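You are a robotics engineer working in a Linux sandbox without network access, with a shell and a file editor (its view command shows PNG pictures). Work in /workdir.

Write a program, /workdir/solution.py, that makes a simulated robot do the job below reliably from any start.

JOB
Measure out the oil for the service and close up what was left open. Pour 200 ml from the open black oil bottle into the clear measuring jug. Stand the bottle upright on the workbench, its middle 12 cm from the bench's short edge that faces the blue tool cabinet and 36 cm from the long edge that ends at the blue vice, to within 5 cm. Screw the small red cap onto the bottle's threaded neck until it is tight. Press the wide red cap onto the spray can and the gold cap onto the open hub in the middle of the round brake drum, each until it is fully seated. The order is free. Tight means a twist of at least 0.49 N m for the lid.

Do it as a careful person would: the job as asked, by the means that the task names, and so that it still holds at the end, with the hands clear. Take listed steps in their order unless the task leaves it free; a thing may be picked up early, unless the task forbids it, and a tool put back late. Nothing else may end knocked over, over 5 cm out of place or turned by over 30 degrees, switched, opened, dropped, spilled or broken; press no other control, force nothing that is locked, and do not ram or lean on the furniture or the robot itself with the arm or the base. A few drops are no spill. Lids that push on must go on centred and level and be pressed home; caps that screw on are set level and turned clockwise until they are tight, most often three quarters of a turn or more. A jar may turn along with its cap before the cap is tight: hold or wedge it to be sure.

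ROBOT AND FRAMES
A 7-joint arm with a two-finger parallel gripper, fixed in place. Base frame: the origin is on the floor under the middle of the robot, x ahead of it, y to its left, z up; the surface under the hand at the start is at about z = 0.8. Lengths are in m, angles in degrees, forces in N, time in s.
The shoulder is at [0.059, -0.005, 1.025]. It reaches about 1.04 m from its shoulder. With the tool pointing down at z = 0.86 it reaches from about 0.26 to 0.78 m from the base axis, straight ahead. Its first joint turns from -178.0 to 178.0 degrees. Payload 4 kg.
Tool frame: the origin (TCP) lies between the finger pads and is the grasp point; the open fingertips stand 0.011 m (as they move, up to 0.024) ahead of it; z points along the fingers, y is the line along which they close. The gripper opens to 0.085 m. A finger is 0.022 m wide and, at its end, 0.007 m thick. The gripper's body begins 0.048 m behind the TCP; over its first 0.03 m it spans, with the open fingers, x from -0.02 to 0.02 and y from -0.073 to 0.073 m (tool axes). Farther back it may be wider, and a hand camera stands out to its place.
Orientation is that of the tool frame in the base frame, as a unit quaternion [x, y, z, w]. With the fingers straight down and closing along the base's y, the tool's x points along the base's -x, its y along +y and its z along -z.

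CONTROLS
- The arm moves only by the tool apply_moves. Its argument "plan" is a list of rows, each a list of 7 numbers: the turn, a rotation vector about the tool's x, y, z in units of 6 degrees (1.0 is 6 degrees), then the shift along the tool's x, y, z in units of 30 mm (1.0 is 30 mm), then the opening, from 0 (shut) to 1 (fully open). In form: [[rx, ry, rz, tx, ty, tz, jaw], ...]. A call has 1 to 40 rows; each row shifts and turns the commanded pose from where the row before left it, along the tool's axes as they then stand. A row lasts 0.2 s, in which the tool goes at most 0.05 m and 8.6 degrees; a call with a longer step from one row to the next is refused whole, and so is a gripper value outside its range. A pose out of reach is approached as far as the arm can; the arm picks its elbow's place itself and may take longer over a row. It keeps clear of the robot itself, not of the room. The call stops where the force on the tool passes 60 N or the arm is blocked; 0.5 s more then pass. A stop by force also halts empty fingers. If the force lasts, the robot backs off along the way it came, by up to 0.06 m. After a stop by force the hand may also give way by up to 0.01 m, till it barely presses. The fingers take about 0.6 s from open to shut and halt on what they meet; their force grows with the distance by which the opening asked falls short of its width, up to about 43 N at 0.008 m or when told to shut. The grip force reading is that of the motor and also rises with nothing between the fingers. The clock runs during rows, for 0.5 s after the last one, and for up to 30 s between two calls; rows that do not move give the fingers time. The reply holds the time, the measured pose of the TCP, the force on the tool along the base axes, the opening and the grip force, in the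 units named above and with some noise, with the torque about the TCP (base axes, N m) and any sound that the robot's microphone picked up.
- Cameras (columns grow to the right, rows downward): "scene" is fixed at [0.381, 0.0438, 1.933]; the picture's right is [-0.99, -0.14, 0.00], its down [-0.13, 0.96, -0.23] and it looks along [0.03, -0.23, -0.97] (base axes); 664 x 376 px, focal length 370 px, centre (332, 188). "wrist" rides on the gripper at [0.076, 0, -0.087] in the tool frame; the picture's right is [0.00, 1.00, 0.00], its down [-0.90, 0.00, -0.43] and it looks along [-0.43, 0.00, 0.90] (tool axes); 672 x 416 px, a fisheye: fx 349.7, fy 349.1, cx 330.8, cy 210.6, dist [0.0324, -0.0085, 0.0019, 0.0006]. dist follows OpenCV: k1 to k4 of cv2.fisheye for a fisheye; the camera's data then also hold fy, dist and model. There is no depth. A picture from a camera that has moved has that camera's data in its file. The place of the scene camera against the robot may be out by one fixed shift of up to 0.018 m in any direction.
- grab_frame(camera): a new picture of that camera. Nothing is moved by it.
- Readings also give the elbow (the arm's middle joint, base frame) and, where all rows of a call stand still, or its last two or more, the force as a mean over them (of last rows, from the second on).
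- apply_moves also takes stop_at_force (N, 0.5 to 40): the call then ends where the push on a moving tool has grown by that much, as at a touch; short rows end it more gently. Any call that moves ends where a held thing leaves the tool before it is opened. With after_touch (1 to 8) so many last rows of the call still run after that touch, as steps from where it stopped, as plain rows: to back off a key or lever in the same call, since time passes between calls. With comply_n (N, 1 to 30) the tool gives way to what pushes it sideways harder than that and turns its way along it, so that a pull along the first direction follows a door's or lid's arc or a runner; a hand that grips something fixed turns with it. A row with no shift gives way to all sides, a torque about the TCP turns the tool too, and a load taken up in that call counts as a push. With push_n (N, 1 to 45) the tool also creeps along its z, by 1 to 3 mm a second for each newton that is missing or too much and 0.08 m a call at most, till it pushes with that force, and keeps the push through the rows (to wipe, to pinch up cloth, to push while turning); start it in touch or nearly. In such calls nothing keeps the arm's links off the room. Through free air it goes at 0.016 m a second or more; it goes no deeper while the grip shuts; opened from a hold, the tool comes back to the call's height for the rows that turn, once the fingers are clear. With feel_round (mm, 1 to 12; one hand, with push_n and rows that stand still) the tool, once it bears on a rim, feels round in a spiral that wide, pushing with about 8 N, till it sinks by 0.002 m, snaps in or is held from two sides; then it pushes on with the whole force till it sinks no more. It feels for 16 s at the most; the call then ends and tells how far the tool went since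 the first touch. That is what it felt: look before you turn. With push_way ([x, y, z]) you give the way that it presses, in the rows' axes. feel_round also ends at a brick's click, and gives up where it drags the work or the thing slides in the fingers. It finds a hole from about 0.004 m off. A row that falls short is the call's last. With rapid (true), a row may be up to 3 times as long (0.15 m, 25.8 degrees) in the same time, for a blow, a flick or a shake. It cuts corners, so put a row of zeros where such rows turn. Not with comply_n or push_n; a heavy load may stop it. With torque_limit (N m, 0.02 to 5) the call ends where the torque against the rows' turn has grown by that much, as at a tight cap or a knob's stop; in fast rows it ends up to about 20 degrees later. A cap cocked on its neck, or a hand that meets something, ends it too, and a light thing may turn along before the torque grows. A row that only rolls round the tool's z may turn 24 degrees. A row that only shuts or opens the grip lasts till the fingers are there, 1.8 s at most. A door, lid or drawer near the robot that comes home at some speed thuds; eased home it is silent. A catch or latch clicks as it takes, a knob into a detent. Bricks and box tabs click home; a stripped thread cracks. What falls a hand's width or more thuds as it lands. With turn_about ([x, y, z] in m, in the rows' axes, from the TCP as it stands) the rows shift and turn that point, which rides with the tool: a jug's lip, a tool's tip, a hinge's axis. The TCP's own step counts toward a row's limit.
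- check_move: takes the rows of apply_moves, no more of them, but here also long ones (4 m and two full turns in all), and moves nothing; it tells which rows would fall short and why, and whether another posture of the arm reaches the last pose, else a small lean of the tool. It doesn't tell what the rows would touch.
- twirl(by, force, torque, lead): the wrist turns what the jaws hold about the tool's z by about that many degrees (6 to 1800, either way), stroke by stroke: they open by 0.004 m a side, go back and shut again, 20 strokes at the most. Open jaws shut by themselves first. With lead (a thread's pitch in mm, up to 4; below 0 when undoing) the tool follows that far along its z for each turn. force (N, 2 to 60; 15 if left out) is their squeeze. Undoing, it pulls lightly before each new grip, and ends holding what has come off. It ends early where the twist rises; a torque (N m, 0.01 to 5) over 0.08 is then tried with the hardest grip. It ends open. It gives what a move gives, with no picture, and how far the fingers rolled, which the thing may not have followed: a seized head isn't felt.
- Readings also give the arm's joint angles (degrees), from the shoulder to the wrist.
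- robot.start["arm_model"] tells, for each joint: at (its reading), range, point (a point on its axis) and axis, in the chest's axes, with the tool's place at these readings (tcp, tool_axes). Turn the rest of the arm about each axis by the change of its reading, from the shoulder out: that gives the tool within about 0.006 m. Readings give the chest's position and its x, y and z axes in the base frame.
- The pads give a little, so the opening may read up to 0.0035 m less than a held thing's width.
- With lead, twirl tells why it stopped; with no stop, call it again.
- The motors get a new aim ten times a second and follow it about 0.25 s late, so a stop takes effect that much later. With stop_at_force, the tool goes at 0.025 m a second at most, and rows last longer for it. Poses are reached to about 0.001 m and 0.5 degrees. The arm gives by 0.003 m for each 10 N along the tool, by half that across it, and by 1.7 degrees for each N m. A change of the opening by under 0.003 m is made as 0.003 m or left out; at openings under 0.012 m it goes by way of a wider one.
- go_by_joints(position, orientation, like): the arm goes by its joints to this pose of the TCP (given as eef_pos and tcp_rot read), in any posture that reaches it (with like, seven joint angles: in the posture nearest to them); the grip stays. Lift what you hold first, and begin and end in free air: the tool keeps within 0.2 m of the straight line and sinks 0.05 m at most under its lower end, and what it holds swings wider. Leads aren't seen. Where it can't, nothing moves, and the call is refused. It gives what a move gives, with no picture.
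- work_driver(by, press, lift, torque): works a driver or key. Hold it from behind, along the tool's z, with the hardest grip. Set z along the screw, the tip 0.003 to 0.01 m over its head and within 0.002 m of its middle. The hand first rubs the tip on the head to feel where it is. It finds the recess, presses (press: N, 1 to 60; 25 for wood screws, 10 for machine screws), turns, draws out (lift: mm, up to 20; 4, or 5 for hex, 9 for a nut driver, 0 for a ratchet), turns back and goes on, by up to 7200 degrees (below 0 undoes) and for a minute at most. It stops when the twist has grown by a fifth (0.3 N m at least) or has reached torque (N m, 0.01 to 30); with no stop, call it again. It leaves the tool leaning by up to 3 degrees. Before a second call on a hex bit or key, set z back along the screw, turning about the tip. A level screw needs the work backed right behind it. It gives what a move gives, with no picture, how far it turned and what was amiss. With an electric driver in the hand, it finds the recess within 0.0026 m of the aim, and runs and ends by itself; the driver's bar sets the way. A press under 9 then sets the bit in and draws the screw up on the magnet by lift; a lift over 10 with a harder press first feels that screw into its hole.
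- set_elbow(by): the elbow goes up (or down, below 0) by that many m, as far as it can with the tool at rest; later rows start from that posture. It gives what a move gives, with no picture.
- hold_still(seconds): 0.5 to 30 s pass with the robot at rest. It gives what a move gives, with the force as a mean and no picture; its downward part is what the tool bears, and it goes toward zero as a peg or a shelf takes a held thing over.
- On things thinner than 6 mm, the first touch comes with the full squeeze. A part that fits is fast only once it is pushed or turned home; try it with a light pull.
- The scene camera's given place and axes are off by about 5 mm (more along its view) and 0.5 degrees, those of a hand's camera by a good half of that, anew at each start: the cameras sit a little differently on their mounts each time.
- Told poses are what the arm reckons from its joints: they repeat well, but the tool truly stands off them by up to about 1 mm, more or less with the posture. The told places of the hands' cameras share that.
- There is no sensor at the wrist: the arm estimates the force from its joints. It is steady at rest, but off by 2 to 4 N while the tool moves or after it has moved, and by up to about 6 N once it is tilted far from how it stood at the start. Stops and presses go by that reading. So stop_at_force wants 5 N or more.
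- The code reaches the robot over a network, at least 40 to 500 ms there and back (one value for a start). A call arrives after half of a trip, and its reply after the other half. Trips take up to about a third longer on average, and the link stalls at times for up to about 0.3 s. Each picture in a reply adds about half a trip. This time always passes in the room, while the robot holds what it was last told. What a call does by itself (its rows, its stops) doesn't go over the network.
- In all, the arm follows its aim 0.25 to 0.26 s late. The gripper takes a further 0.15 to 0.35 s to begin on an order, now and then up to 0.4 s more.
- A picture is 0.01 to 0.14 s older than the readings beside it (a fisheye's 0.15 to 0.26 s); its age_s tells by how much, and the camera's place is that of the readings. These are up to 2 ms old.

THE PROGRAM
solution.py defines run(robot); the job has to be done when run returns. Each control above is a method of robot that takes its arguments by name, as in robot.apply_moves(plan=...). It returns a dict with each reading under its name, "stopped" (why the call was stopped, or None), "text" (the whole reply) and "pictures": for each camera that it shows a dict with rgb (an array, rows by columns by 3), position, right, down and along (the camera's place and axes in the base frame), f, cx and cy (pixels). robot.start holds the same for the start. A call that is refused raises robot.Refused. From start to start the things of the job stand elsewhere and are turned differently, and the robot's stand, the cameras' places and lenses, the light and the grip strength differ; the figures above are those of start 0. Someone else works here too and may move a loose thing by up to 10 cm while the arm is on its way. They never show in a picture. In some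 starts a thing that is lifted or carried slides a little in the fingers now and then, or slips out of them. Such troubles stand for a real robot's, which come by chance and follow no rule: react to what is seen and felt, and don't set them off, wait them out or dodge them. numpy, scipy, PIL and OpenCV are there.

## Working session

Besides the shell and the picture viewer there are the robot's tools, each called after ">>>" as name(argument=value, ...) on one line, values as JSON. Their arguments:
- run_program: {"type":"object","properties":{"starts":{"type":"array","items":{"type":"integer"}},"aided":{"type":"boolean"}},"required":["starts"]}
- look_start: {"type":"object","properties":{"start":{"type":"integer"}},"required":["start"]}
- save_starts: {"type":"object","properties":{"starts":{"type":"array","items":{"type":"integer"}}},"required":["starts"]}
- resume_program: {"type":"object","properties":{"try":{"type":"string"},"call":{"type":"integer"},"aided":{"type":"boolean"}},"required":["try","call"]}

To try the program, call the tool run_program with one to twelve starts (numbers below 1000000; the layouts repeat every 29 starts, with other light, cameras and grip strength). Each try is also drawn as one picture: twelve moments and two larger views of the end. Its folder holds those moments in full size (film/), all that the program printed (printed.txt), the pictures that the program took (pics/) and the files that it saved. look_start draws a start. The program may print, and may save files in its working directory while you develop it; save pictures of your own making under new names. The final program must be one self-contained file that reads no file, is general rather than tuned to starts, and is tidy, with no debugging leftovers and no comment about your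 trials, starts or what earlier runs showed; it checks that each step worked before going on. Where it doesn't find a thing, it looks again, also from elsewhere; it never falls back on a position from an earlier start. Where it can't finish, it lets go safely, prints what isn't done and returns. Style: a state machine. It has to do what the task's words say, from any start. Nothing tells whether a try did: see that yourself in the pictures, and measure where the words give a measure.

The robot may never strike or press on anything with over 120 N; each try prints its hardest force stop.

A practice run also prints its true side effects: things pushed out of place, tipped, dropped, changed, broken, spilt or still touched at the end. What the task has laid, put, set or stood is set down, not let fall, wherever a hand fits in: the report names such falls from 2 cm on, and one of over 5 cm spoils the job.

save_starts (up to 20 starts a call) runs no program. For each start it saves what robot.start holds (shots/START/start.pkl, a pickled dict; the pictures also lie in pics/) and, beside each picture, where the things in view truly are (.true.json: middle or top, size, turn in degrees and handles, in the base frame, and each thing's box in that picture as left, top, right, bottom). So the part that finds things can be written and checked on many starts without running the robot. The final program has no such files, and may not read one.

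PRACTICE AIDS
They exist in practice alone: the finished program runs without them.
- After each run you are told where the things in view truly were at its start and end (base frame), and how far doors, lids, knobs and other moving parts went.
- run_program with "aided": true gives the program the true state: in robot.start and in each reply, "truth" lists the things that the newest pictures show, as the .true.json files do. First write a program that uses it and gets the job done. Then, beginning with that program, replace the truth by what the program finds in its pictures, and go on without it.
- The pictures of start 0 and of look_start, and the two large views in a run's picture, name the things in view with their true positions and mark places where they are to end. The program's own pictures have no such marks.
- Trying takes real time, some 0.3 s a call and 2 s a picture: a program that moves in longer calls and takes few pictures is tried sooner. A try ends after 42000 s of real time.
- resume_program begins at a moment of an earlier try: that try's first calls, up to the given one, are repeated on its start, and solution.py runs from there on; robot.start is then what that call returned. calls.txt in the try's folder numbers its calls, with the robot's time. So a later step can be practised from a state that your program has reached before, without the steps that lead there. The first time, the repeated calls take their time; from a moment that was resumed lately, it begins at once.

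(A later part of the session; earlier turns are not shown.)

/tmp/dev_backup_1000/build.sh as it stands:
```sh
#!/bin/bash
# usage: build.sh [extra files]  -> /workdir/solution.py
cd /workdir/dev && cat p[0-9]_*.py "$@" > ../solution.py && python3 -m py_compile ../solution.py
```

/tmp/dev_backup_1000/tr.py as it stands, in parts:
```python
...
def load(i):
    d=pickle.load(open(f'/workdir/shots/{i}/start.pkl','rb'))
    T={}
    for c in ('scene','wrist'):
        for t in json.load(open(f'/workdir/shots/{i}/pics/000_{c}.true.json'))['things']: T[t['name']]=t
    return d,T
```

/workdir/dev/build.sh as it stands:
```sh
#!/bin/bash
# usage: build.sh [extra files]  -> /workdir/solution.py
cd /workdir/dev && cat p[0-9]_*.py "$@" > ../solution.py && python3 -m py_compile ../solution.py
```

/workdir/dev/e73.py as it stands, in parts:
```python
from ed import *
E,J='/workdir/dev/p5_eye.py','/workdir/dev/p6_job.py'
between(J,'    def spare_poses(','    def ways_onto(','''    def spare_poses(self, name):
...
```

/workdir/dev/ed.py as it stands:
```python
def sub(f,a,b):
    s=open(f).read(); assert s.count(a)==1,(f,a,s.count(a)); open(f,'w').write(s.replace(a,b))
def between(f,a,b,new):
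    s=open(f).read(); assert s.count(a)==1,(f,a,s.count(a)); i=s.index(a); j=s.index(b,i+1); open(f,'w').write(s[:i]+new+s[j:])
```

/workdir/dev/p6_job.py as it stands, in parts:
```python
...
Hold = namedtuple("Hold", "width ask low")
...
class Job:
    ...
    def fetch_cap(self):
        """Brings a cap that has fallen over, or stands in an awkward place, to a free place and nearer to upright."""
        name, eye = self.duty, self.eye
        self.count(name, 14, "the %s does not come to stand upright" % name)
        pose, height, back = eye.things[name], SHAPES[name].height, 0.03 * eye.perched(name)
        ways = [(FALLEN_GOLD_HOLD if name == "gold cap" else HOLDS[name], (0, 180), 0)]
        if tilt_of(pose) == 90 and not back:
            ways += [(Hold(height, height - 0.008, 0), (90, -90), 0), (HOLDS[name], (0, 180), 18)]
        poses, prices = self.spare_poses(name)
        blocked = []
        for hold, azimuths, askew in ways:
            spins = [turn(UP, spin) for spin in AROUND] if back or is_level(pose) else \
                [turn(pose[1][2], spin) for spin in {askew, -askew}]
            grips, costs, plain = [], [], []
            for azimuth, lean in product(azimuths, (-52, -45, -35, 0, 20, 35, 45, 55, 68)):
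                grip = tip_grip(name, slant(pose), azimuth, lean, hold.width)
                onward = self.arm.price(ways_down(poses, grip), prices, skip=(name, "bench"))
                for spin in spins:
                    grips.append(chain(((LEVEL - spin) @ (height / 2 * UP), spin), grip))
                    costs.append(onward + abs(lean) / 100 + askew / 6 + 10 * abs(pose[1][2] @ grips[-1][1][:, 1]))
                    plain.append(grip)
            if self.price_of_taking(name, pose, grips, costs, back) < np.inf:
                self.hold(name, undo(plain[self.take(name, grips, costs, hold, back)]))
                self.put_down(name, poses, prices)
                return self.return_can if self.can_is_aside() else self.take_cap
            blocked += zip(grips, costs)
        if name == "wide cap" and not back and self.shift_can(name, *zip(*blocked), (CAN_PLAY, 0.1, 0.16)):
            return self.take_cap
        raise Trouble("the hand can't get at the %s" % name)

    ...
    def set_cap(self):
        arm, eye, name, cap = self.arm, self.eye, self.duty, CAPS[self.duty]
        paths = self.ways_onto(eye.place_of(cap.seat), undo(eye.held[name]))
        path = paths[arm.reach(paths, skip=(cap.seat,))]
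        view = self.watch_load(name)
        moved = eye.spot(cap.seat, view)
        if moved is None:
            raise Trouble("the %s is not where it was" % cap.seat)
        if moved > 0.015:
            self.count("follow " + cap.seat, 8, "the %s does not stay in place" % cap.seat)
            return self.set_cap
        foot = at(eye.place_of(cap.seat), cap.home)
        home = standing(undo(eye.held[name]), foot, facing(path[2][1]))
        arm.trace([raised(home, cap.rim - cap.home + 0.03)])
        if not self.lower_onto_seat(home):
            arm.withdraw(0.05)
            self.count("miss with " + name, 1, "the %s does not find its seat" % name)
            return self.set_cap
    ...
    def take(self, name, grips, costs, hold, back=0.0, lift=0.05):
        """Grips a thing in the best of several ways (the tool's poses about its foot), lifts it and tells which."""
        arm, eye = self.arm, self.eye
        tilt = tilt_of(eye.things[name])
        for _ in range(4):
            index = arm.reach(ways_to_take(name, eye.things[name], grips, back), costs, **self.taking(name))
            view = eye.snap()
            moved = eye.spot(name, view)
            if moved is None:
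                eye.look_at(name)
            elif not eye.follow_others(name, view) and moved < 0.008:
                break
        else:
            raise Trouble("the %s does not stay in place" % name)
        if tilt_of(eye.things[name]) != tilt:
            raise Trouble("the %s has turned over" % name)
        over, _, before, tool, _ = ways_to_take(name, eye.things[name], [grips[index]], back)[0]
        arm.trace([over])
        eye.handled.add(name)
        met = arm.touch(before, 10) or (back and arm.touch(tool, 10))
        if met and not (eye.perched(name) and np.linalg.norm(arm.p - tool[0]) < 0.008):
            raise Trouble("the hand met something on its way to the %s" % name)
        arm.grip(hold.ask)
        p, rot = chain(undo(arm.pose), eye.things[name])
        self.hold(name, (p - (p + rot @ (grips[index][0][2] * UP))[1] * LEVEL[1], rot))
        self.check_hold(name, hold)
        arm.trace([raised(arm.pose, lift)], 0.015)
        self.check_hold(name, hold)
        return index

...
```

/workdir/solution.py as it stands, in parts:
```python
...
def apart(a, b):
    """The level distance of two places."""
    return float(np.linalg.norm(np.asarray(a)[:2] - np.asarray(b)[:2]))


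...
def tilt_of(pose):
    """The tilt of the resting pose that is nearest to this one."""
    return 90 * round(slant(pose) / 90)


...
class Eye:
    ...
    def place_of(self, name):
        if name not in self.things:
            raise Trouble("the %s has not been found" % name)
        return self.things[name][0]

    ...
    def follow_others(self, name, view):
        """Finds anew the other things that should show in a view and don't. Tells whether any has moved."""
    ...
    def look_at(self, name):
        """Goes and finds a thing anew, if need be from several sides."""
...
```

```bash
cd /workdir/dev && cp -r . /tmp/devbak_$(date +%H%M) 2>/dev/null; mkdir -p bak6 && cp p[0-9]_*.py bak6/ && python3 - <<'E'
from ed import *
f='p6_job.py'
sub(f,'''        tilt = tilt_of(eye.things[name])
        for _ in range(4):''','''        tilt, confirmed = tilt_of(eye.things[name]), False
        for _ in range(4):''')
sub(f,'''            if moved is None:
                eye.look_at(name)
            elif not eye.follow_others(name, view) and moved < 0.008:
                break''','''            if moved is None and not confirmed:
                place = eye.place_of(name)
                confirmed = apart(eye.look_at(name)[0], place) < 0.008
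            elif not eye.follow_others(name, view) and (moved or 0) < 0.008:
                break''')
sub(f,'Hold(height, height - 0.008, 0)','Hold(height - 0.003, height - 0.008, 0)')
E
./build.sh && awk 'length>120' ../solution.py | wc -l; wc ../solution.py; ls /workdir/runs | tail -3; grep -c print ../solution.py
```

```text
0
  2121  12803 106656 ../solution.py
064_start19
064_start4
064_start7
3
```

```bash
cd /workdir; cat dev/p1_geometry.py dev/p2_motion.py
```

```text
"""Service job at the workbench: measure out 200 ml of oil, stand the bottle at its place, fit three caps.

The job is a state machine (class Job, at the end). Below it lie a motion layer (Kinematics, Room, Arm), a vision
layer that fits each thing's outline to the hand camera's pictures (View, Shape, Chart, Eye) and a model of the
pour (Gauge). A pose is a pair (place, axes). Lengths are in m, angles in degrees, joint angles in radians.
"""
from collections import Counter, namedtuple
from copy import copy
from itertools import product

import cv2
import numpy as np
from scipy import ndimage, optimize
from scipy.spatial.transform import Rotation

UP = np.array([0.0, 0.0, 1.0])
LEVEL = np.eye(3)
BENCH_Z = 0.8


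class Trouble(Exception):
    """A step did not work out; the state machine decides how to go on."""


# ---------------------------------------------------------------------------------------------------- geometry

def unit(v):
    v = np.asarray(v, float)
    return v / np.linalg.norm(v, axis=-1, keepdims=True)


def turn(axis, degrees):
    return Rotation.from_rotvec(unit(axis) * np.radians(degrees)).as_matrix()


def heading(azimuth):
    return np.array([np.cos(np.radians(azimuth)), np.sin(np.radians(azimuth)), 0.0])


def azimuth_of(v):
    return float(np.degrees(np.arctan2(v[1], v[0])))


def at(xy, height):
    """The point that lies this high over the bench."""
    return np.array([xy[0], xy[1], BENCH_Z + height])


def leaning(azimuth, lean):
    """Tool axes with the fingers leaning from straight down toward the azimuth, the camera on that side."""
    return turn(UP, azimuth) @ turn([0, 1, 0], -lean) @ np.diag([1.0, -1.0, -1.0])


def facing(rot):
    """The azimuth that leaning() takes for these tool axes."""
    return azimuth_of(rot[:, 1]) + 90


def wrapped(degrees, period=360):
    return (degrees + period / 2) % period - period / 2


def angle_between(a, b):
    return float(np.degrees(Rotation.from_matrix(a.T @ b).magnitude()))


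def chain(outer, inner):
    """A pose (place, axes) that is given in the frame of another pose."""
    return outer[0] + outer[1] @ inner[0], outer[1] @ inner[1]


def undo(pose):
    return -pose[1].T @ pose[0], pose[1].T


def raised(pose, by):
    return pose[0] + by * UP, pose[1]


def backed(pose, by):
    return pose[0] - by * pose[1][:, 2], pose[1]


def rolled(pose, by):
    return pose[0], pose[1] @ turn(UP, by)


def slant(pose):
    """The angle between a pose's z axis and that of its frame."""
    return float(np.degrees(np.arccos(np.clip(pose[1][2, 2], -1, 1))))


def apart(a, b):
    """The level distance of two places."""
    return float(np.linalg.norm(np.asarray(a)[:2] - np.asarray(b)[:2]))


def line(start, end, step=0.03, swing=6.0, count=None):
    """Evenly spaced poses from one pose (left out) to another."""
    (p0, r0), (p1, r1) = start, end
    spin = Rotation.from_matrix(r0.T @ r1).as_rotvec()
    n = count or max(1, int(np.ceil(max(np.linalg.norm(p1 - p0) / step, np.degrees(np.linalg.norm(spin)) / swing))))
    return [(p0 + (p1 - p0) * k / n, r0 @ Rotation.from_rotvec(spin * k / n).as_matrix()) for k in range(1, n + 1)]


def circle(radius, count=72):
    a = np.linspace(0, 2 * np.pi, count, endpoint=False)
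    return radius * np.stack([np.cos(a), np.sin(a), 0 * a], 1)


# ------------------------------------------------------------------------------------------------------ motion

def mirrored(balls):
    return [(x, s * y, z, r) for x, y, z, r in balls for s in ((1, -1) if y else (1,))]


# The hand as balls (x, y, z, radius) in the tool frame. A load's balls also have their kilograms.
FINGER_BALLS = np.array(mirrored([(0, 0.046, 0.002, 0.011), (0, 0.048, -0.018, 0.013)]))
HAND_BALLS = np.array(mirrored([
    (0, 0.055, -0.045, 0.02), (0, 0.055, -0.075, 0.02), (0, 0.05, -0.1, 0.018), (0, 0.02, -0.078, 0.028),
    (0, 0, -0.115, 0.04), (0, 0, -0.15, 0.04), (0, 0, -0.19, 0.04), (0, 0, -0.23, 0.042), (0, 0, -0.27, 0.047),
    (0.083, 0, -0.104, 0.022), (0.062, 0.03, -0.156, 0.025), (0.062, 0, -0.156, 0.025),
    (-0.038, 0, -0.105, 0.022), (-0.038, 0, -0.125, 0.022)]))
NO_LOAD = np.zeros((0, 5))
# The post on the robot's stand, and the head that it carries.
POST_XY, POST_RADIUS = np.array([-0.04, 0.17]), 0.025
HEAD_AT, HEAD_RADIUS = np.array([-0.04, 0.17, 1.5]), 0.075
# The arm's kilograms, lumped at elbow, wrist and TCP, and the kg m that the shoulder holds up.
ARM_MASSES, SHOULDER_BEARS = np.array([1.83, 2.2, 1.2]), 3.6


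def placed(balls, tcp, tool):
    """The centres of the tool frame's balls at each of a batch of poses."""
    return tcp[:, None] + balls[:, :3] @ tool.transpose(0, 2, 1)


def post_gap(centres, radii):
    """Least distance of the balls from the post, its head, and the unseen room behind the robot."""
    post = np.linalg.norm(centres[..., :2] - POST_XY, axis=-1) - POST_RADIUS
    head = np.linalg.norm(centres - HEAD_AT, axis=-1) - HEAD_RADIUS
    return np.minimum(np.minimum(post, head) - radii, centres[..., 0] + 0.25).min(-1, initial=1)


class Kinematics:
    """Forward and inverse kinematics for whole batches of postures."""

    def __init__(self, start):
        model = start["arm_model"]
        axes, origin = np.array(start["chest axes"]).T, np.array(start["chest position"])
        self.rest = np.radians(model["at"])
        self.low, self.high = np.radians(model["range"]).T
        self.points = np.array(model["point"]) @ axes.T + origin
        self.axes = unit(np.array(model["axis"]) @ axes.T)
        self.tcp = axes @ np.array(model["tcp"]) + origin
        self.tool = Rotation.from_matrix(axes @ np.array(model["tool_axes"]).T).as_matrix()
        self.cross = np.array([np.cross(np.eye(3), a) for a in self.axes])

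    def forward(self, q):
        """TCP, tool axes, joint points and joint axes of each posture."""
        change = np.atleast_2d(q) - self.rest
        rot, shift = np.tile(np.eye(3), (len(change), 1, 1)), np.zeros((len(change), 3))
        points, axes = np.empty((2, len(change), 7, 3))
        for i, k in enumerate(self.cross):
            points[:, i], axes[:, i] = rot @ self.points[i] + shift, rot @ self.axes[i]
            a = change[:, i, None, None]
            rot = rot @ (np.eye(3) + np.sin(a) * k + (1 - np.cos(a)) * (k @ k))
            shift = points[:, i] - rot @ self.points[i]
        return rot @ self.tcp + shift, rot @ self.tool, points, axes

    def inverse(self, p, rot, q, rounds=40):
        """Postures that reach the poses with the elbow swung as in the seeds q, and whether each one does."""
        q = np.array(np.atleast_2d(q), float)
        swing = q[:, 2].copy()
        for k in range(rounds + 1):
            tcp, tool, points, axes = self.forward(q)
            spin = Rotation.from_matrix(rot @ tool.transpose(0, 2, 1)).as_rotvec()
            error = np.concatenate([p - tcp, 0.3 * spin], 1)
            if k == rounds:
                return q, np.linalg.norm(error, axis=1) < 0.001
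            jac = np.concatenate([np.cross(axes, tcp[:, None] - points), 0.3 * axes], 2).transpose(0, 2, 1)
            damping = (1e-4 + 0.05 * (error ** 2).sum(1))[:, None, None] * np.eye(6)
            inverse = np.linalg.solve(jac @ jac.transpose(0, 2, 1) + damping, jac).transpose(0, 2, 1)
            step = (inverse @ error[..., None])[..., 0]
            if k < rounds - 4:
                ease = np.maximum(0, self.low + 0.3 - q) - np.maximum(0, q - self.high + 0.3)
                ease[:, 2] += 0.3 * (swing - q[:, 2])
                step += ease - (inverse @ (jac @ ease[..., None]))[..., 0]
            step /= np.maximum(1, np.abs(step).max(1) / 0.4)[:, None]
            q = np.clip(q + step, self.low + 0.04, self.high - 0.04)

    def in_reach(self, p, rot):
        """Whether the wrist's middle lies within the arm's length of the shoulder at these poses."""
        shoulder, elbow, wrist = self.points[[1, 3, 5]]
        length = np.linalg.norm(elbow - shoulder) + np.linalg.norm(wrist - elbow)
        return np.linalg.norm(p + rot @ ((wrist - self.tcp) @ self.tool) - shoulder, axis=-1) < length + 0.01

    def strain(self, q):
        """How awkward postures are: joints near their ends, the elbow swung out or behind the shoulder."""
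        near = np.maximum(0, 0.35 - np.minimum(q - self.low, self.high - q))
        return 12 * (near ** 2).sum(-1) + 0.5 * q[..., 2] ** 2 + np.minimum(0, q[..., 1] + 0.3) ** 2

    def seeds(self, p):
        facing = np.arctan2(p[1], p[0] - self.points[0, 0])
        wrists = [(0, 0.9, 0, 0), (0, -0.7, 0, 0), (0, 0.9, 2, 0), (0, 0.9, -2, 0)]
        wrists += [(s * 1.5, b * 1.2, -s * b * 1.2, s * b * 0.6) for s in (1, -1) for b in (1, -1)]
        return np.array([[facing + aside + 0.7 * q3, 0.5, q3, 1.7, q5, q6, q7]
                         for q5, q6, q7, aside in wrists for q3 in (0, 0.7, -0.7)])


class Room:
    """What the arm has to keep clear of: upright things of known shape, and mapped clutter of known height."""

    def __init__(self):
        self.things = {}
        self.layers = []

    def put(self, name, *posts):
        """Each post is (end, other end, radius, height): a rounded upright slab on the bench."""
        self.things[name] = posts

    def gap(self, centres, radii, skip=()):
        """Least distance of the balls (last axis) from the bench and from what stands on it."""
        xy, z = centres[..., :2], centres[..., 2]
        walls = [(grid.read(distance, xy), height) for grid, distance, height in self.layers]
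        for name, posts in self.things.items():
            for a, b, radius, height in posts if name not in skip else ():
                along = np.clip((xy - a) @ (b - a) / max((b - a) @ (b - a), 1e-9), 0, 1)
                walls.append((np.linalg.norm(xy - a - along[..., None] * (b - a), axis=-1) - radius, height))
        least = z - (0 if "bench" in skip else BENCH_Z)
        for aside, height in walls:
            above = z - BENCH_Z - height
            outside = np.hypot(np.maximum(aside, 0), np.maximum(above, 0))
            least = np.minimum(least, outside + np.minimum(np.maximum(aside, above), 0))
        return (least - radii).min(-1, initial=1)


class Arm:
    """Plans and makes moves, and keeps the newest readings."""

    def __init__(self, robot, room):
        self.robot, self.room = robot, room
        self.kin = Kinematics(robot.start)
        self.reply = robot.start
        self.sounds = ""
        self.jaw = 1.0
        self.load = NO_LOAD
        self.random = np.random.default_rng(0)

    @property
    def p(self):
        return np.array(self.reply["eef_pos"])

    @property
    def rot(self):
        return Rotation.from_quat(self.reply["tcp_rot"]).as_matrix()

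    @property
    def pose(self):
        return self.p, self.rot

    @property
    def q(self):
        return np.radians(self.reply["joint angles"])

    @property
    def width(self):
        return self.reply["gripper_width"]

    def grips(self):
        """Whether something is squeezed between the fingers."""
        return self.reply["grasp_force"] > 4 and self.width > 0.012

    # Planning

    def hand_gap(self, tcp, tool, skip, load):
        """Least distance of the hand and its load from the room. Only fingers and load may skip the bench."""
        parts = (HAND_BALLS, set(skip) - {"bench"}), (FINGER_BALLS, skip), (load, skip)
        return np.min([self.room.gap(placed(balls, tcp, tool), balls[..., 3], free) for balls, free in parts], 0)

    def arm_gap(self, q, skip, load):
        """Least distance of the arm from the room, of arm, hand and load from the robot itself, and from sagging."""
        tcp, tool, points, _ = self.kin.forward(q)
        share = np.linspace(0, 1, 7)[:, None]
        upper = points[:, 1, None] * (1 - share) + points[:, 3, None] * share
        lower = points[:, 3, None] * (1 - share) + points[:, 5, None] * share
        links = np.concatenate([upper[:, 2:], lower], 1)
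        trunk = np.concatenate([upper[:, :5], points[:, 1, None] - np.outer([0.08, 0.16, 0.24], UP)], 1)
        gaps = [self.room.gap(links, 0.06, set(skip) - {"bench"}), post_gap(links, 0.06)]
        for balls in (HAND_BALLS, FINGER_BALLS, load):
            centres = placed(balls, tcp, tool)
            own = np.linalg.norm(centres[:, :, None] - trunk[:, None], axis=-1).min(2) - balls[..., 3] - 0.065
            gaps += [own.min(1, initial=1), post_gap(centres, balls[..., 3])]
        masses = np.concatenate([ARM_MASSES, load[:, 4]])
        levers = np.concatenate([points[:, [3, 5]], tcp[:, None], placed(load, tcp, tool)], 1) - points[:, 1, None]
        gaps.append((SHOULDER_BEARS - np.linalg.norm(masses @ levers[..., :2], axis=1)) / masses.sum())
        return np.min(gaps, 0)

    def clearance(self, q):
        return np.minimum(self.hand_gap(*self.kin.forward(q)[:2], (), self.load), self.arm_gap(q, (), self.load))

    def postures(self, places, axes):
        """All postures found for each pose: their joint angles and the index of their pose."""
        seeds = np.array([self.kin.seeds(p) for p in places])
        index = np.repeat(np.arange(len(places)), seeds.shape[1])
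        q, reached = self.kin.inverse(places[index], axes[index], seeds.reshape(-1, 7))
        fresh = np.zeros(len(q), bool)
        fresh[np.unique(np.column_stack([index, np.round(q * 2)]), axis=0, return_index=True)[1]] = True
        return q[reached & fresh], index[reached & fresh]

    def options(self, paths, costs=0.0, skip=(), load=None, laden=range(99), here=False, wanted=0.03, least=0.008):
        """Ways to follow equally long paths of poses, best first: (cost, index of the path, first posture).

        The load is in the hand at the poses that laden names. With here, all begin in the arm's present posture.
        """
        places, axes = (np.array([[pose[part] for pose in path] for path in paths]) for part in (0, 1))
        loads = [(self.load if load is None else load) if k in laden else NO_LOAD for k in range(len(paths[0]))]
        gap = np.min([self.hand_gap(places[:, k], axes[:, k], skip, balls) for k, balls in enumerate(loads)], 0)
        index = np.flatnonzero((gap > least) & self.kin.in_reach(places, axes).all(1))
        q = np.tile(self.q, (len(index), 1))
        if len(index) and not here:
            q, among = self.postures(places[index, 0], axes[index, 0])
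            index = index[among]
        first, strain, gap = q, np.zeros(len(q)), gap[index]
        for k, balls in enumerate(loads):
            if not len(q):
                return []
            after, reached = self.kin.inverse(places[index, k], axes[index, k], q, 10)
            gap = np.minimum(gap, self.arm_gap(after, skip, balls))
            strain = np.maximum(strain, self.kin.strain(after))
            good = reached & (gap > least) & (np.abs(after - q).max(1) < 1.0)
            q, index, first, strain, gap = after[good], index[good], first[good], strain[good], gap[good]
        cost = strain + 2 * (np.maximum(0, wanted - gap) / wanted) ** 2 + 0.08 * np.abs(first - self.q).sum(1)
        cost += np.broadcast_to(costs, len(paths))[index]
        return [(cost[i], index[i], first[i]) for i in np.argsort(cost) if cost[i] < np.inf]

    def price(self, paths, costs=0.0, **limits):
        """The cost of the best way to follow one of these paths."""
        return min((option[0] for option in self.options(paths, costs, **limits)), default=np.inf)

    def route(self, goal, upright=None):
        """Postures to pass on the way to a goal. An upright axis of the tool frame stays near the vertical."""
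        start = self.q
        share = np.linspace(0, 1, 25)[:, None, None]
        ends = self.clearance(np.array([start, goal])) - 0.003

        def passable(near, far, gap):
            q = (near * (1 - share) + far * share).reshape(-1, 7)
            tcp, tool = self.kin.forward(q)[:2]
            away = np.linalg.norm(tcp - self.kin.forward(near)[0], axis=1)
            good = self.clearance(q) > np.minimum(0.035, gap + 0.15 * away)
            if upright is not None:
                good &= (tool @ upright)[:, 2] > np.cos(np.radians(28))
            return good.reshape(len(share), -1).all(0)

        half = ((start + goal) / 2)[None]
        if passable(start, half, ends[0])[0] and passable(goal, half, ends[1])[0]:
            return [goal]
        for spread in (0.2, 0.35, 0.5, 0.7, 1.0):
            mix = self.random.uniform(0, 1, (300, 1))
            vias = start * mix + goal * (1 - mix) + self.random.normal(0, spread, (300, 7)) * [1, 1, 0.3, 1, 1, 1, 1]
            vias = np.clip(vias, self.kin.low + 0.15, self.kin.high - 0.15)
            vias = vias[self.clearance(vias) > 0.04]
            for end, gap in zip((start, goal), ends):
                vias = vias[passable(end, vias, gap)] if len(vias) else vias
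            if len(vias):
                length = np.linalg.norm(vias - start, axis=1) + np.linalg.norm(vias - goal, axis=1)
                return [vias[np.argmin(length + self.kin.strain(vias))], goal]
        return None

    def hops(self, start, end):
        """A straight way in joint space, cut into pieces along which the tool goes nearly straight."""
        tcp = self.kin.forward(np.linspace(start, end, 9))[0]
        if np.linalg.norm(tcp - np.linspace(tcp[0], tcp[-1], 9), axis=1).max() < 0.04:
            return [end]
        return self.hops(start, (start + end) / 2) + self.hops((start + end) / 2, end)

    # Moving

    def call(self, control, **arguments):
        """Works one of the robot's controls. Tells whether it ran to its end."""
        self.reply = control(**arguments)
        self.sounds += "".join(text for text in self.reply["text"].splitlines() if text.startswith("heard"))
        return not self.reply["stopped"]

    def travel(self, goal, upright=None):
        """Goes to a posture by the joints. Tells whether it got there."""
        way = self.route(goal, upright)
        if way is None:
            return False
        for a, b in zip([self.q] + way, way):
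            for q in self.hops(a, b):
                tcp, tool = self.kin.forward(q)[:2]
                try:
                    arrived = self.call(self.robot.go_by_joints, position=tcp[0].tolist(), like=np.degrees(q).tolist(),
                                        orientation=Rotation.from_matrix(tool[0]).as_quat().tolist())
                except self.robot.Refused:
                    return False
                if not arrived:
                    raise Trouble("the arm was stopped on its way: " + self.reply["stopped"])
        return True

    def rise(self, by):
        """Lifts the hand straight up, if it can."""
        path = [raised(self.pose, by * share) for share in (0.5, 1)]
        if self.options([path], here=True, least=min(0, self.clearance(self.q[None])[0]) - 0.005):
            self.trace(path, 0.02)

    def reach(self, paths, costs=0.0, upright=None, **limits):
        """Goes to the beginning of the best of several paths and tells which one that is."""
        options = self.options(paths, costs, **limits)
        for count in (2, 4, 8, 16) if options else ():
            for _, index, q in options[:count]:
                if self.travel(q, upright):
                    return index
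            self.rise(0.06)
        raise Trouble("no way found for the arm")

    def follow(self, poses, step, swing, **options):
        """Straight moves through these poses. Tells whether the tool got to the last."""
        poses = [pose for a, b in zip([self.pose] + poses, poses) for pose in line(a, b, step, swing)]
        rows = []
        for (p0, r0), (p1, r1) in zip([self.pose] + poses, poses):
            spin = Rotation.from_matrix(r0.T @ r1).as_rotvec(degrees=True)
            rows.append([*(spin / 6).tolist(), *(r0.T @ (p1 - p0) / 0.03).tolist(), self.jaw])
        for k in range(0, len(rows), 40):
            p, rot = poses[k:k + 40][-1]
            if not self.call(self.robot.apply_moves, plan=rows[k:k + 40], **options):
                return False
            if np.linalg.norm(self.p - p) > 0.025 or angle_between(self.rot, rot) > 6:
                return False
        return True

    def trace(self, poses, step=0.03, swing=6.0):
        if not self.follow(poses, step, swing):
            raise Trouble("a move fell short: %s" % (self.reply["stopped"] or "out of reach"))

    def withdraw(self, by):
        """Takes the push off the tool, which has given way to it, and lifts it."""
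        clear = raised(self.pose, by)
        self.follow([clear], 0.02, 6)
        self.trace([clear], 0.02)

    def touch(self, pose, force, step=0.005):
        """Creeps toward a pose until something is felt. Tells whether something was."""
        return not self.follow([pose], step, 3, stop_at_force=force)

    def press(self, force, rows, **options):
        """Pushes down with a force. The arm gives way inward as it does, and is led that way so as not to shove."""
        way = unit(-UP - 0.25 * heading(azimuth_of(self.p))) if not options else -UP
        self.call(self.robot.apply_moves, plan=[[0, 0, 0, 0, 0, 0, self.jaw]] * rows, push_n=force,
                  push_way=(way @ self.rot).tolist(), **options)

    def roll(self, turns, **options):
        """Turns the tool about its own axis, clockwise from above, by so many degrees a row."""
        if not self.call(self.robot.apply_moves, plan=[[0, 0, by / 6, 0, 0, 0, self.jaw] for by in turns], **options):
            raise Trouble("a turn was stopped: " + self.reply["stopped"])

    def grip(self, width):
        self.jaw = float(np.clip(width / 0.085, 0, 1))
        self.call(self.robot.apply_moves, plan=[[0, 0, 0, 0, 0, 0, self.jaw]])

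    def wait(self, seconds=0.5):
        """Rests, and gives the mean force on the tool."""
        self.call(self.robot.hold_still, seconds=seconds)
        return np.array(self.reply["mean force"])
```

>>> run_program(starts=[908,914,920,912,916,917], aided=false)

```text
start 908: the program ran to its end; ended at 682 s after 403 calls; force stops 0; side effects: none; picture: runs/065_start908/film.png
truly, at the start (base frame, m): motor oil bottle middle [0.539, 0.003, 0.911], turned -128.0 degrees; measuring jug middle [0.677, -0.139, 0.872], turned -135.0 degrees; workbench top top [0.693, -0.226, 0.8], turned 135.0 degrees; penetrating oil can middle [0.643, -0.371, 0.881], turned 138.0 degrees; brake drum middle [0.585, -0.619, 0.834], turned -61.0 degrees
truly, at the end (base frame, m): motor oil bottle middle [0.435, -0.236, 0.911], turned -173.0 degrees; measuring jug middle [0.677, -0.139, 0.872], turned -135.0 degrees; workbench top top [0.693, -0.226, 0.8], turned 135.0 degrees; penetrating oil can middle [0.643, -0.33, 0.881], turned 138.0 degrees; brake drum middle [0.585, -0.619, 0.834], turned -61.0 degrees; grease cap middle [0.585, -0.619, 0.875], turned 149.0 degrees; wheel nut middle [0.537, -0.605, 0.856], turned -61.0 degrees; wheel nut middle [0.598, -0.571, 0.856], turned -61.0 degrees; lid middle [0.643, -0.33, 0.953], turned 153.0 degrees; wheel nut middle [0.571, -0.667, 0.856], turned -61.0 degrees; wheel nut middle [0.633, -0.632, 0.856], turned -61.0 degrees; lid middle [0.435, -0.236, 1.016], turned -66.0 degrees; spark plug middle [0.502, -0.332, 0.843], turned 149.0 degrees; mower cylinder head middle [0.502, -0.332, 0.818], turned 149.0 degrees; first side latch middle [0.726, -0.661, 0.835], turned to 55.0 degrees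 (shut 0.0, open 80.0)
truly, parts that move: vice jaw slides from 0 (shut) to 80 (open) mm: -0 at the start, -0 to -0 on the way, 0 at the end; vice screw bar turns from 0 (shut) to 200 (open) degrees: -0 at the start, -0 to -0 on the way, 0 at the end; first side latch turns from 0 (shut) to 80 (open) degrees: 55 at the start, 55 to 55 on the way, 55 at the end; second front latch turns from 0 (shut) to 80 (open) degrees: 55 at the start, 55 to 55 on the way, 55 at the end
take_cap: the fingers don't hold the gold cap
The jug holds 188 ml, as seen.
The jug holds 193 ml, as seen.

start 914: the program ran to its end; ended at 572 s after 313 calls; force stops 0; side effects: none; picture: runs/065_start914/film.png
truly, at the start (base frame, m): motor oil bottle middle [0.367, -0.421, 0.911], turned 177.0 degrees; measuring jug middle [0.506, -0.591, 0.872], turned 31.0 degrees; workbench top top [0.43, -0.65, 0.8], turned 90.0 degrees; penetrating oil can middle [0.267, -0.736, 0.881], turned 63.0 degrees; brake drum middle [-0.011, -0.85, 0.834], turned 41.0 degrees; vice jaw middle [0.0, -0.34, 0.87], slid to -0.0 (shut 0.0, open 0.08); vice screw bar middle [0.0, -0.265, 0.846], turned to -0.0 degrees (shut 0.0, open 200.0); lid middle [0.11, -0.53, 0.811], turned 90.0 degrees; spark plug middle [0.22, -0.59, 0.843], turned 104.0 degrees; mower cylinder head middle [0.22, -0.59, 0.818], turned 104.0 degrees
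truly, at the end (base frame, m): motor oil bottle middle [0.252, -0.466, 0.911], turned 135.0 degrees; measuring jug middle [0.506, -0.591, 0.872], turned 31.0 degrees; workbench top top [0.43, -0.65, 0.8], turned 90.0 degrees; penetrating oil can middle [0.287, -0.699, 0.881], turned 63.0 degrees; brake drum middle [-0.011, -0.85, 0.834], turned 41.0 degrees; lid middle [0.252, -0.466, 1.016], turned -81.0 degrees; vice jaw middle [0.0, -0.34, 0.87], slid to 0.0 (shut 0.0, open 0.08); vice screw bar middle [0.0, -0.265, 0.846], turned to 0.0 degrees (shut 0.0, open 200.0); spark plug middle [0.22, -0.59, 0.843], turned 104.0 degrees; lid middle [0.287, -0.699, 0.953], turned 111.0 degrees; mower cylinder head middle [0.22, -0.59, 0.818], turned 104.0 degrees
truly, parts that move: vice jaw slides from 0 (shut) to 80 (open) mm: -0 at the start, -0 to -0 on the way, 0 at the end; vice screw bar turns from 0 (shut) to 200 (open) degrees: -0 at the start, -0 to -0 on the way, 0 at the end; first side latch turns from 0 (shut) to 80 (open) degrees: 55 at the start, 55 to 55 on the way, 55 at the end
The jug holds 184 ml, as seen.
The jug holds 204 ml, as seen.

start 920: the program ran to its end; ended at 585 s after 317 calls; force stops 0; side effects: none; picture: runs/065_start920/film.png
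truly, at the start (base frame, m): motor oil bottle middle [0.516, -0.007, 0.911], turned 135.0 degrees; measuring jug middle [0.712, -0.056, 0.872], turned 16.0 degrees; workbench top top [0.693, -0.156, 0.8], turned 135.0 degrees; penetrating oil can middle [0.648, -0.327, 0.881], turned -137.0 degrees; brake drum middle [0.621, -0.544, 0.834], turned -53.0 degrees; spark plug middle [0.502, -0.262, 0.843], turned 149.0 degrees; lid middle [0.382, -0.297, 0.811], turned 135.0 degrees; vice jaw middle [0.169, -0.24, 0.87], slid to -0.0 (shut 0.0, open 0.08); mower cylinder head middle [0.502, -0.262, 0.818], turned 149.0 degrees; grease cap middle [0.368, -0.453, 0.815], turned 135.0 degrees; vice screw bar middle [0.117, -0.187, 0.846], turned to -0.0 degrees (shut 0.0, open 200.0)
truly, at the end (base frame, m): motor oil bottle middle [0.43, -0.147, 0.911], turned 63.0 degrees; measuring jug middle [0.712, -0.056, 0.872], turned 16.0 degrees; workbench top top [0.693, -0.156, 0.8], turned 135.0 degrees; penetrating oil can middle [0.614, -0.307, 0.881], turned -137.0 degrees; brake drum middle [0.621, -0.544, 0.834], turned -53.0 degrees; lid middle [0.43, -0.147, 1.016], turned -38.0 degrees; vice jaw middle [0.169, -0.24, 0.87], slid to 0.0 (shut 0.0, open 0.08); vice screw bar middle [0.117, -0.187, 0.846], turned to 0.0 degrees (shut 0.0, open 200.0); spark plug middle [0.502, -0.262, 0.843], turned 149.0 degrees; lid middle [0.614, -0.307, 0.953], turned 139.0 degrees; mower cylinder head middle [0.502, -0.262, 0.818], turned 149.0 degrees
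truly, parts that move: vice jaw slides from 0 (shut) to 80 (open) mm: -0 at the start, -0 to -0 on the way, 0 at the end; vice screw bar turns from 0 (shut) to 200 (open) degrees: -0 at the start, -0 to -0 on the way, 0 at the end; first side latch turns from 0 (shut) to 80 (open) degrees: 55 at the start, 55 to 55 on the way, 55 at the end
The jug holds 180 ml, as seen.
The jug holds 212 ml, as seen.

start 912: the program ran to its end; ended at 427 s after 242 calls; force stops 0; side effects: none; picture: runs/065_start912/film.png
truly, at the start (base frame, m): motor oil bottle middle [0.454, 0.113, 0.911], turned 89.0 degrees; measuring jug middle [0.663, 0.249, 0.872], turned 51.0 degrees; workbench top top [0.7, 0.18, 0.8], turned 180.0 degrees; penetrating oil can middle [0.86, 0.123, 0.881], turned -113.0 degrees; brake drum middle [0.879, -0.184, 0.834], turned 78.0 degrees; vice jaw middle [0.389, -0.25, 0.87], slid to -0.0 (shut 0.0, open 0.08); vice screw bar middle [0.315, -0.25, 0.846], turned to -0.0 degrees (shut 0.0, open 200.0); lid middle [0.58, -0.14, 0.811], turned 180.0 degrees; grease cap middle [0.68, -0.26, 0.815], turned 180.0 degrees
truly, at the end (base frame, m): motor oil bottle middle [0.507, -0.001, 0.911], turned 45.0 degrees; measuring jug middle [0.663, 0.249, 0.872], turned 51.0 degrees; workbench top top [0.7, 0.18, 0.8], turned 180.0 degrees; penetrating oil can middle [0.858, 0.121, 0.881], turned -113.0 degrees; brake drum middle [0.879, -0.184, 0.834], turned 78.0 degrees; lid middle [0.507, -0.001, 1.016], turned 128.0 degrees; vice jaw middle [0.389, -0.25, 0.87], slid to 0.0 (shut 0.0, open 0.08); vice screw bar middle [0.315, -0.25, 0.846], turned to 0.0 degrees (shut 0.0, open 200.0); spark plug middle [0.64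, -0.03, 0.843], turned -166.0 degrees; mower cylinder head middle [0.64, -0.03, 0.818], turned -166.0 degrees
truly, parts that move: vice jaw slides from 0 (shut) to 80 (open) mm: -0 at the start, -0 to -0 on the way, 0 at the end; vice screw bar turns from 0 (shut) to 200 (open) degrees: -0 at the start, -0 to -0 on the way, 0 at the end; first side latch turns from 0 (shut) to 80 (open) degrees: 55 at the start, 55 to 55 on the way, 55 at the end
The jug holds 193 ml, as seen.

start 916: the program ran to its end; ended at 433 s after 240 calls; force stops 0; side effects: none; picture: runs/065_start916/film.png
truly, at the start (base frame, m): motor oil bottle middle [0.533, -0.255, 0.911], turned 0.0 degrees; measuring jug middle [0.699, -0.554, 0.872], turned 1.0 degrees; workbench top top [0.63, -0.55, 0.8], turned 90.0 degrees; penetrating oil can middle [0.545, -0.561, 0.881], turned -45.0 degrees; brake drum middle [0.259, -0.733, 0.834], turned -154.0 degrees; vice jaw middle [0.2, -0.239, 0.87], slid to -0.0 (shut 0.0, open 0.08); vice screw bar middle [0.2, -0.165, 0.846], turned to -0.0 degrees (shut 0.0, open 200.0); lid middle [0.31, -0.43, 0.811], turned 90.0 degrees
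truly, at the end (base frame, m): motor oil bottle middle [0.458, -0.359, 0.911], turned -8.0 degrees; measuring jug middle [0.699, -0.554, 0.872], turned 1.0 degrees; workbench top top [0.63, -0.55, 0.8], turned 90.0 degrees; penetrating oil can middle [0.545, -0.561, 0.881], turned -45.0 degrees; brake drum middle [0.259, -0.733, 0.834], turned -154.0 degrees; lid middle [0.458, -0.359, 1.016], turned 82.0 degrees; vice jaw middle [0.2, -0.239, 0.87], slid to 0.0 (shut 0.0, open 0.08); vice screw bar middle [0.2, -0.165, 0.846], turned to 0.0 degrees (shut 0.0, open 200.0); spark plug middle [0.42, -0.49, 0.843], turned 104.0 degrees; lid middle [0.545, -0.561, 0.953], turned 104.0 degrees; mower cylinder head middle [0.42, -0.49, 0.818], turned 104.0 degrees
truly, parts that move: vice jaw slides from 0 (shut) to 80 (open) mm: -0 at the start, -0 to -0 on the way, 0 at the end; vice screw bar turns from 0 (shut) to 200 (open) degrees: -0 at the start, -0 to -0 on the way, 0 at the end; first side latch turns from 0 (shut) to 80 (open) degrees: 55 at the start, 55 to 55 on the way, 55 at the end; second front latch turns from 0 (shut) to 80 (open) degrees: 55 at the start, 55 to 55 on the way, 55 at the end
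The jug holds 209 ml, as seen.

start 917: the program ran to its end; ended at 1760 s after 1048 calls; force stops 0; side effects: motor oil tipped; spilled 522 ml or g; something was spilt; picture: runs/065_start917/film.png
truly, at the start (base frame, m): motor oil bottle middle [0.303, 0.14, 0.911], turned 86.0 degrees; measuring jug middle [0.515, 0.092, 0.872], turned 83.0 degrees; workbench top top [0.6, 0.08, 0.8], turned 180.0 degrees; penetrating oil can middle [0.79, 0.079, 0.881], turned 30.0 degrees; brake drum middle [0.749, -0.262, 0.834], turned -111.0 degrees; vice jaw middle [0.289, -0.35, 0.87], slid to -0.0 (shut 0.0, open 0.08); spark plug middle [0.54, -0.13, 0.843], turned -166.0 degrees; lid middle [0.48, -0.24, 0.811], turned 180.0 degrees; mower cylinder head middle [0.54, -0.13, 0.818], turned -166.0 degrees; vice screw bar middle [0.215, -0.35, 0.846], turned to -0.0 degrees (shut 0.0, open 200.0)
truly, at the end (base frame, m): measuring jug middle [0.515, 0.092, 0.872], turned 83.0 degrees; workbench top top [0.6, 0.08, 0.8], turned 180.0 degrees; penetrating oil can middle [0.79, 0.079, 0.881], turned 30.0 degrees; brake drum middle [0.749, -0.262, 0.834], turned -111.0 degrees; vice jaw middle [0.289, -0.35, 0.87], slid to -0.0 (shut 0.0, open 0.08); vice screw bar middle [0.215, -0.35, 0.846], turned to -0.0 degrees (shut 0.0, open 200.0)
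truly, parts that move: vice jaw slides from 0 (shut) to 80 (open) mm: -0 at the start, -0 to -0 on the way, -0 at the end; vice screw bar turns from 0 (shut) to 200 (open) degrees: -0 at the start, -0 to -0 on the way, -0 at the end; first side latch turns from 0 (shut) to 80 (open) degrees: 55 at the start, 55 to 55 on the way, 55 at the end
take_cap: the fingers don't hold the gold cap
stand_bottle: no way found for the arm
recover: no way found for the arm
recover: no way found for the arm
recover: no way found for the arm
take_bottle: the bottle has not been found
take_bottle: the bottle has not been found
take_bottle: the bottle has not been found
take_cap: the bottle has not been found
take_cap: the bottle has not been found
take_cap: the bottle has not been found
take_cap: the bottle has not been found
take_cap: the bottle has not been found
check_bottle: the bottle has not been found
check_bottle: the bottle has not been found
check_bottle: the bottle has not been found
check_bottle: the bottle has not been found
check_bottle: the bottle has not been found
Not done: the oil is not measured out
Not done: the small cap is not tight on the bottle
Not done: the bottle does not stand at its place
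```

```bash
cd /workdir; cp solution.py dev/solution_065.py; ls runs/065_start917 runs/065_start917/pics | head -80; wc -l runs/065_start917/calls.txt; sed -n 1,5p runs/065_start917/calls.txt | cut -c1-300
```

```text
runs/065_start917:
calls.txt
film
film.png
pics
printed.txt
solution.py

runs/065_start917/pics:
000_scene.json
000_scene.png
000_wrist.json
000_wrist.png
004_wrist.json
004_wrist.png
008_wrist.json
008_wrist.png
011_wrist.json
011_wrist.png
015_wrist.json
015_wrist.png
019_wrist.json
019_wrist.png
022_wrist.json
022_wrist.png
026_wrist.json
026_wrist.png
030_wrist.json
030_wrist.png
044_wrist.json
044_wrist.png
048_wrist.json
048_wrist.png
051_wrist.json
051_wrist.png
055_wrist.json
055_wrist.png
059_wrist.json
059_wrist.png
062_wrist.json
062_wrist.png
066_wrist.json
066_wrist.png
070_wrist.json
070_wrist.png
080_wrist.json
080_wrist.png
092_wrist.json
092_wrist.png
1001_wrist.json
1001_wrist.png
1004_wrist.json
1004_wrist.png
1007_wrist.json
1007_wrist.png
1010_wrist.json
1010_wrist.png
1013_wrist.json
1013_wrist.png
1016_wrist.json
1016_wrist.png
1019_wrist.json
1019_wrist.png
1022_wrist.json
1022_wrist.png
1025_wrist.json
1025_wrist.png
1029_wrist.json
1029_wrist.png
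1032_wrist.json
1032_wrist.png
1035_wrist.json
1035_wrist.png
1038_wrist.json
1038_wrist.png
1041_wrist.json
1041_wrist.png
1044_wrist.json
1044_wrist.png
1047_wrist.json
1048 runs/065_start917/calls.txt
1 8.9 s go_by_joints
2 10.1 s hold_still
3 10.2 s grab_frame
4 13.1 s go_by_joints
5 14.2 s hold_still
```

View /workdir/runs/065_start917/film.png

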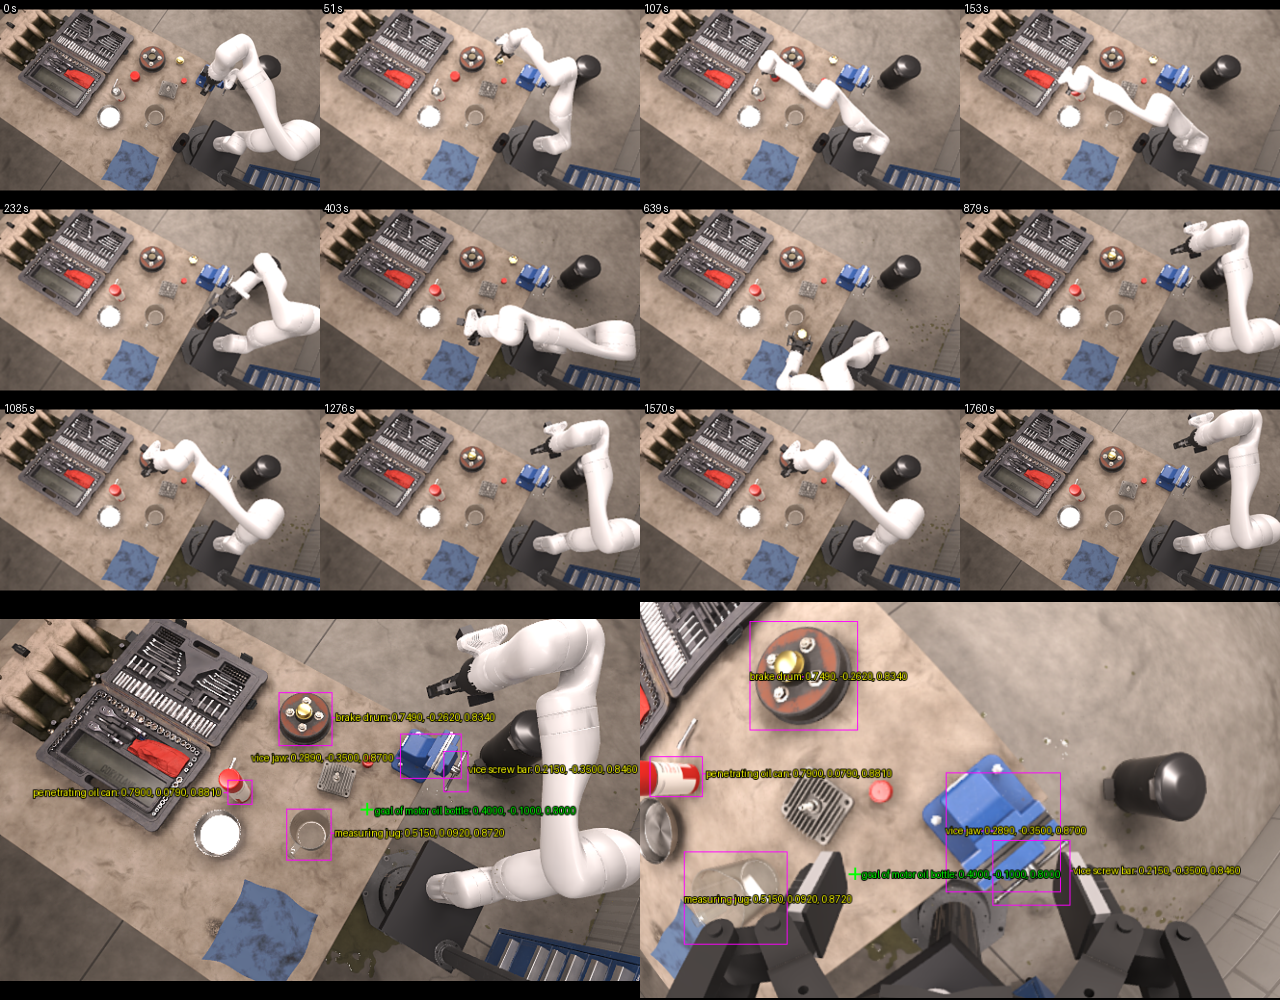

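```bash
cd /workdir; ls -ld --time-style=full-iso runs/065_* | awk '{print $7,$9}'; for r in runs/065_*; do echo $r $(stat -c %y $r/pics/004_wrist.png | cut -c12-19) $(stat -c %y $r/calls.txt | cut -c12-19); done; sed -n 95,190p runs/065_start917/calls.txt | tr '\n' ';'; ls runs/065_start917/pics | grep -E '^1[0-9][0-9]_.*png' | tr '\n' ' '; cat runs/065_start917/printed.txt | head
```

```text
09:43:32.321356689 runs/065_start908
09:24:50.793315698 runs/065_start912
09:47:27.697365292 runs/065_start914
09:44:09.261358040 runs/065_start916
11:33:49.109598528 runs/065_start917
09:53:19.749378159 runs/065_start920
runs/065_start908 00:00:00
runs/065_start912 00:00:00 00:00:00
runs/065_start914 00:00:00 00:00:00
runs/065_start916 00:00:00 00:00:00
runs/065_start917 00:00:00 00:00:00
runs/065_start920 00:00:00 00:00:00
95 188.1 s grab_frame;96 189.3 s apply_moves;97 195.7 s apply_moves;98 197.3 s apply_moves;99 199.2 s apply_moves;100 201.7 s apply_moves;101 204.1 s go_by_joints;102 205.2 s hold_still;103 205.3 s grab_frame;104 210.9 s apply_moves;105 217.6 s apply_moves;106 231.6 s apply_moves;107 258.6 s hold_still;108 259.8 s hold_still;109 259.9 s grab_frame;110 261.3 s apply_moves;111 262.2 s apply_moves;112 293.3 s hold_still;113 294.5 s hold_still;114 294.6 s grab_frame;115 296.0 s apply_moves;116 296.8 s apply_moves;117 327.9 s hold_still;118 329.1 s hold_still;119 329.2 s grab_frame;120 330.6 s apply_moves;121 331.6 s apply_moves;122 362.7 s hold_still;123 371.4 s apply_moves;124 373.4 s apply_moves;125 374.8 s apply_moves;126 376.2 s apply_moves;127 377.6 s apply_moves;128 379.9 s go_by_joints;129 381.8 s go_by_joints;130 384.0 s go_by_joints;131 386.0 s go_by_joints;132 388.1 s go_by_joints;133 390.2 s go_by_joints;134 393.5 s go_by_joints;135 394.7 s hold_still;136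 394.8 s grab_frame;137 398.1 s go_by_joints;138 399.2 s hold_still;139 399.4 s grab_frame;140 401.8 s go_by_joints;141 402.9 s hold_still;142 403.0 s grab_frame;143 405.5 s go_by_joints;144 406.6 s hold_still;145 406.7 s grab_frame;146 410.0 s go_by_joints;147 411.1 s hold_still;148 411.2 s grab_frame;149 412.9 s go_by_joints;150 414.0 s hold_still;151 414.1 s grab_frame;152 421.1 s go_by_joints;153 422.3 s hold_still;154 422.4 s grab_frame;155 425.8 s go_by_joints;156 426.9 s hold_still;157 427.0 s grab_frame;158 429.4 s go_by_joints;159 430.5 s hold_still;160 430.6 s grab_frame;161 432.6 s go_by_joints;162 433.7 s hold_still;163 433.8 s grab_frame;164 436.3 s go_by_joints;165 437.4 s hold_still;166 437.6 s grab_frame;167 439.4 s go_by_joints;168 440.6 s hold_still;169 440.7 s grab_frame;170 444.4 s go_by_joints;171 445.5 s hold_still;172 445.6 s grab_frame;173 449.1 s go_by_joints;174 450.3 s hold_still;175 450.4 s grab_frame;176 452.9 s go_by_joints;177 454.0 s hold_still;178 454.1 s grab_frame;179 455.8 s go_by_joints;180 456.9 s hold_still;181 457.1 s grab_frame;182 459.6 s go_by_joints;183 460.7 s hold_still;184 460.9 s grab_frame;185 463.4 s go_by_joints;186 464.5 s hold_still;187 464.6 s grab_frame;188 470.6 s go_by_joints;189 471.7 s hold_still;190 471.8 s grab_frame;104_wrist.png 109_wrist.png 118_wrist.png 127_wrist.png 136_wrist.png 142_wrist.png 148_wrist.png 167_wrist.png 170_wrist.png 174_wrist.png 177_wrist.png 180_wrist.png 183_wrist.png 186_wrist.png 190_wrist.png 193_wrist.png 196_wrist.png 199_wrist.png take_cap: the fingers don't hold the gold cap
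stand_bottle: no way found for the arm
recover: no way found for the arm
recover: no way found for the arm
recover: no way found for the arm
take_bottle: the bottle has not been found
take_bottle: the bottle has not been found
take_bottle: the bottle has not been found
take_cap: the bottle has not been found
take_cap: the bottle has not been foundstat: cannot statx 'runs/065_start908/pics/004_wrist.png': No such file or directory
```

```bash
cd /workdir; grep -n grab_frame runs/065_start917/calls.txt | sed -n 14,30p | tr '\n' ';'; echo; ls runs/065_start917/pics/*_wrist.png | xargs -n1 basename | sort -n | sed -n 15,32p | tr '\n' ' '; ls runs/065_start917/film; python3 - <<'E'
from PIL import Image, ImageDraw
import json
n=['109','118','127','136','142','148']
W=Image.new('RGB',(672*2,416*3))
for i,k in enumerate(n):
    im=Image.open(f'/workdir/runs/065_start917/pics/{k}_wrist.png').convert('RGB'); ImageDraw.Draw(im).text((5,5),k,fill='yellow')
    W.paste(im,(672*(i%2),416*(i//2)))
    j=json.load(open(f'/workdir/runs/065_start917/pics/{k}_wrist.json')); print(k,{a:j[a] for a in ('position','along') if a in j})
W.save('/workdir/dev/v.png')
E
```

```text
50:50 90.2 s grab_frame;53:53 102.2 s grab_frame;56:56 108.5 s grab_frame;64:64 121.5 s grab_frame;74:74 140.9 s grab_frame;84:84 159.8 s grab_frame;88:88 166.2 s grab_frame;95:95 188.1 s grab_frame;103:103 205.3 s grab_frame;109:109 259.9 s grab_frame;114:114 294.6 s grab_frame;119:119 329.2 s grab_frame;136:136 394.8 s grab_frame;139:139 399.4 s grab_frame;142:142 403.0 s grab_frame;145:145 406.7 s grab_frame;148:148 411.2 s grab_frame;
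062_wrist.png 066_wrist.png 070_wrist.png 080_wrist.png 092_wrist.png 104_wrist.png 109_wrist.png 118_wrist.png 127_wrist.png 136_wrist.png 142_wrist.png 148_wrist.png 167_wrist.png 170_wrist.png 174_wrist.png 177_wrist.png 180_wrist.png 183_wrist.png 00_0s.png
01_51s.png
02_107s.png
03_153s.png
04_232s.png
05_403s.png
06_639s.png
07_879s.png
08_1085s.png
09_1276s.png
10_1570s.png
11_1760s.png
109 {'position': [0.2008, 0.0911, 1.2184], 'along': [0.1856, 0.0884, -0.9786]}
118 {'position': [0.2901, 0.0393, 1.1754], 'along': [0.0842, 0.6974, -0.7117]}
127 {'position': [0.2429, -0.0832, 1.0743], 'along': [0.1865, 0.6735, -0.7153]}
136 {'position': [0.2445, -0.0838, 1.2542], 'along': [0.1796, 0.6733, -0.7172]}
142 {'position': [0.2441, -0.0838, 1.2733], 'along': [0.1803, 0.6733, -0.7171]}
148 {'position': [0.2441, -0.0838, 1.2932], 'along': [0.1811, 0.6769, -0.7135]}
```

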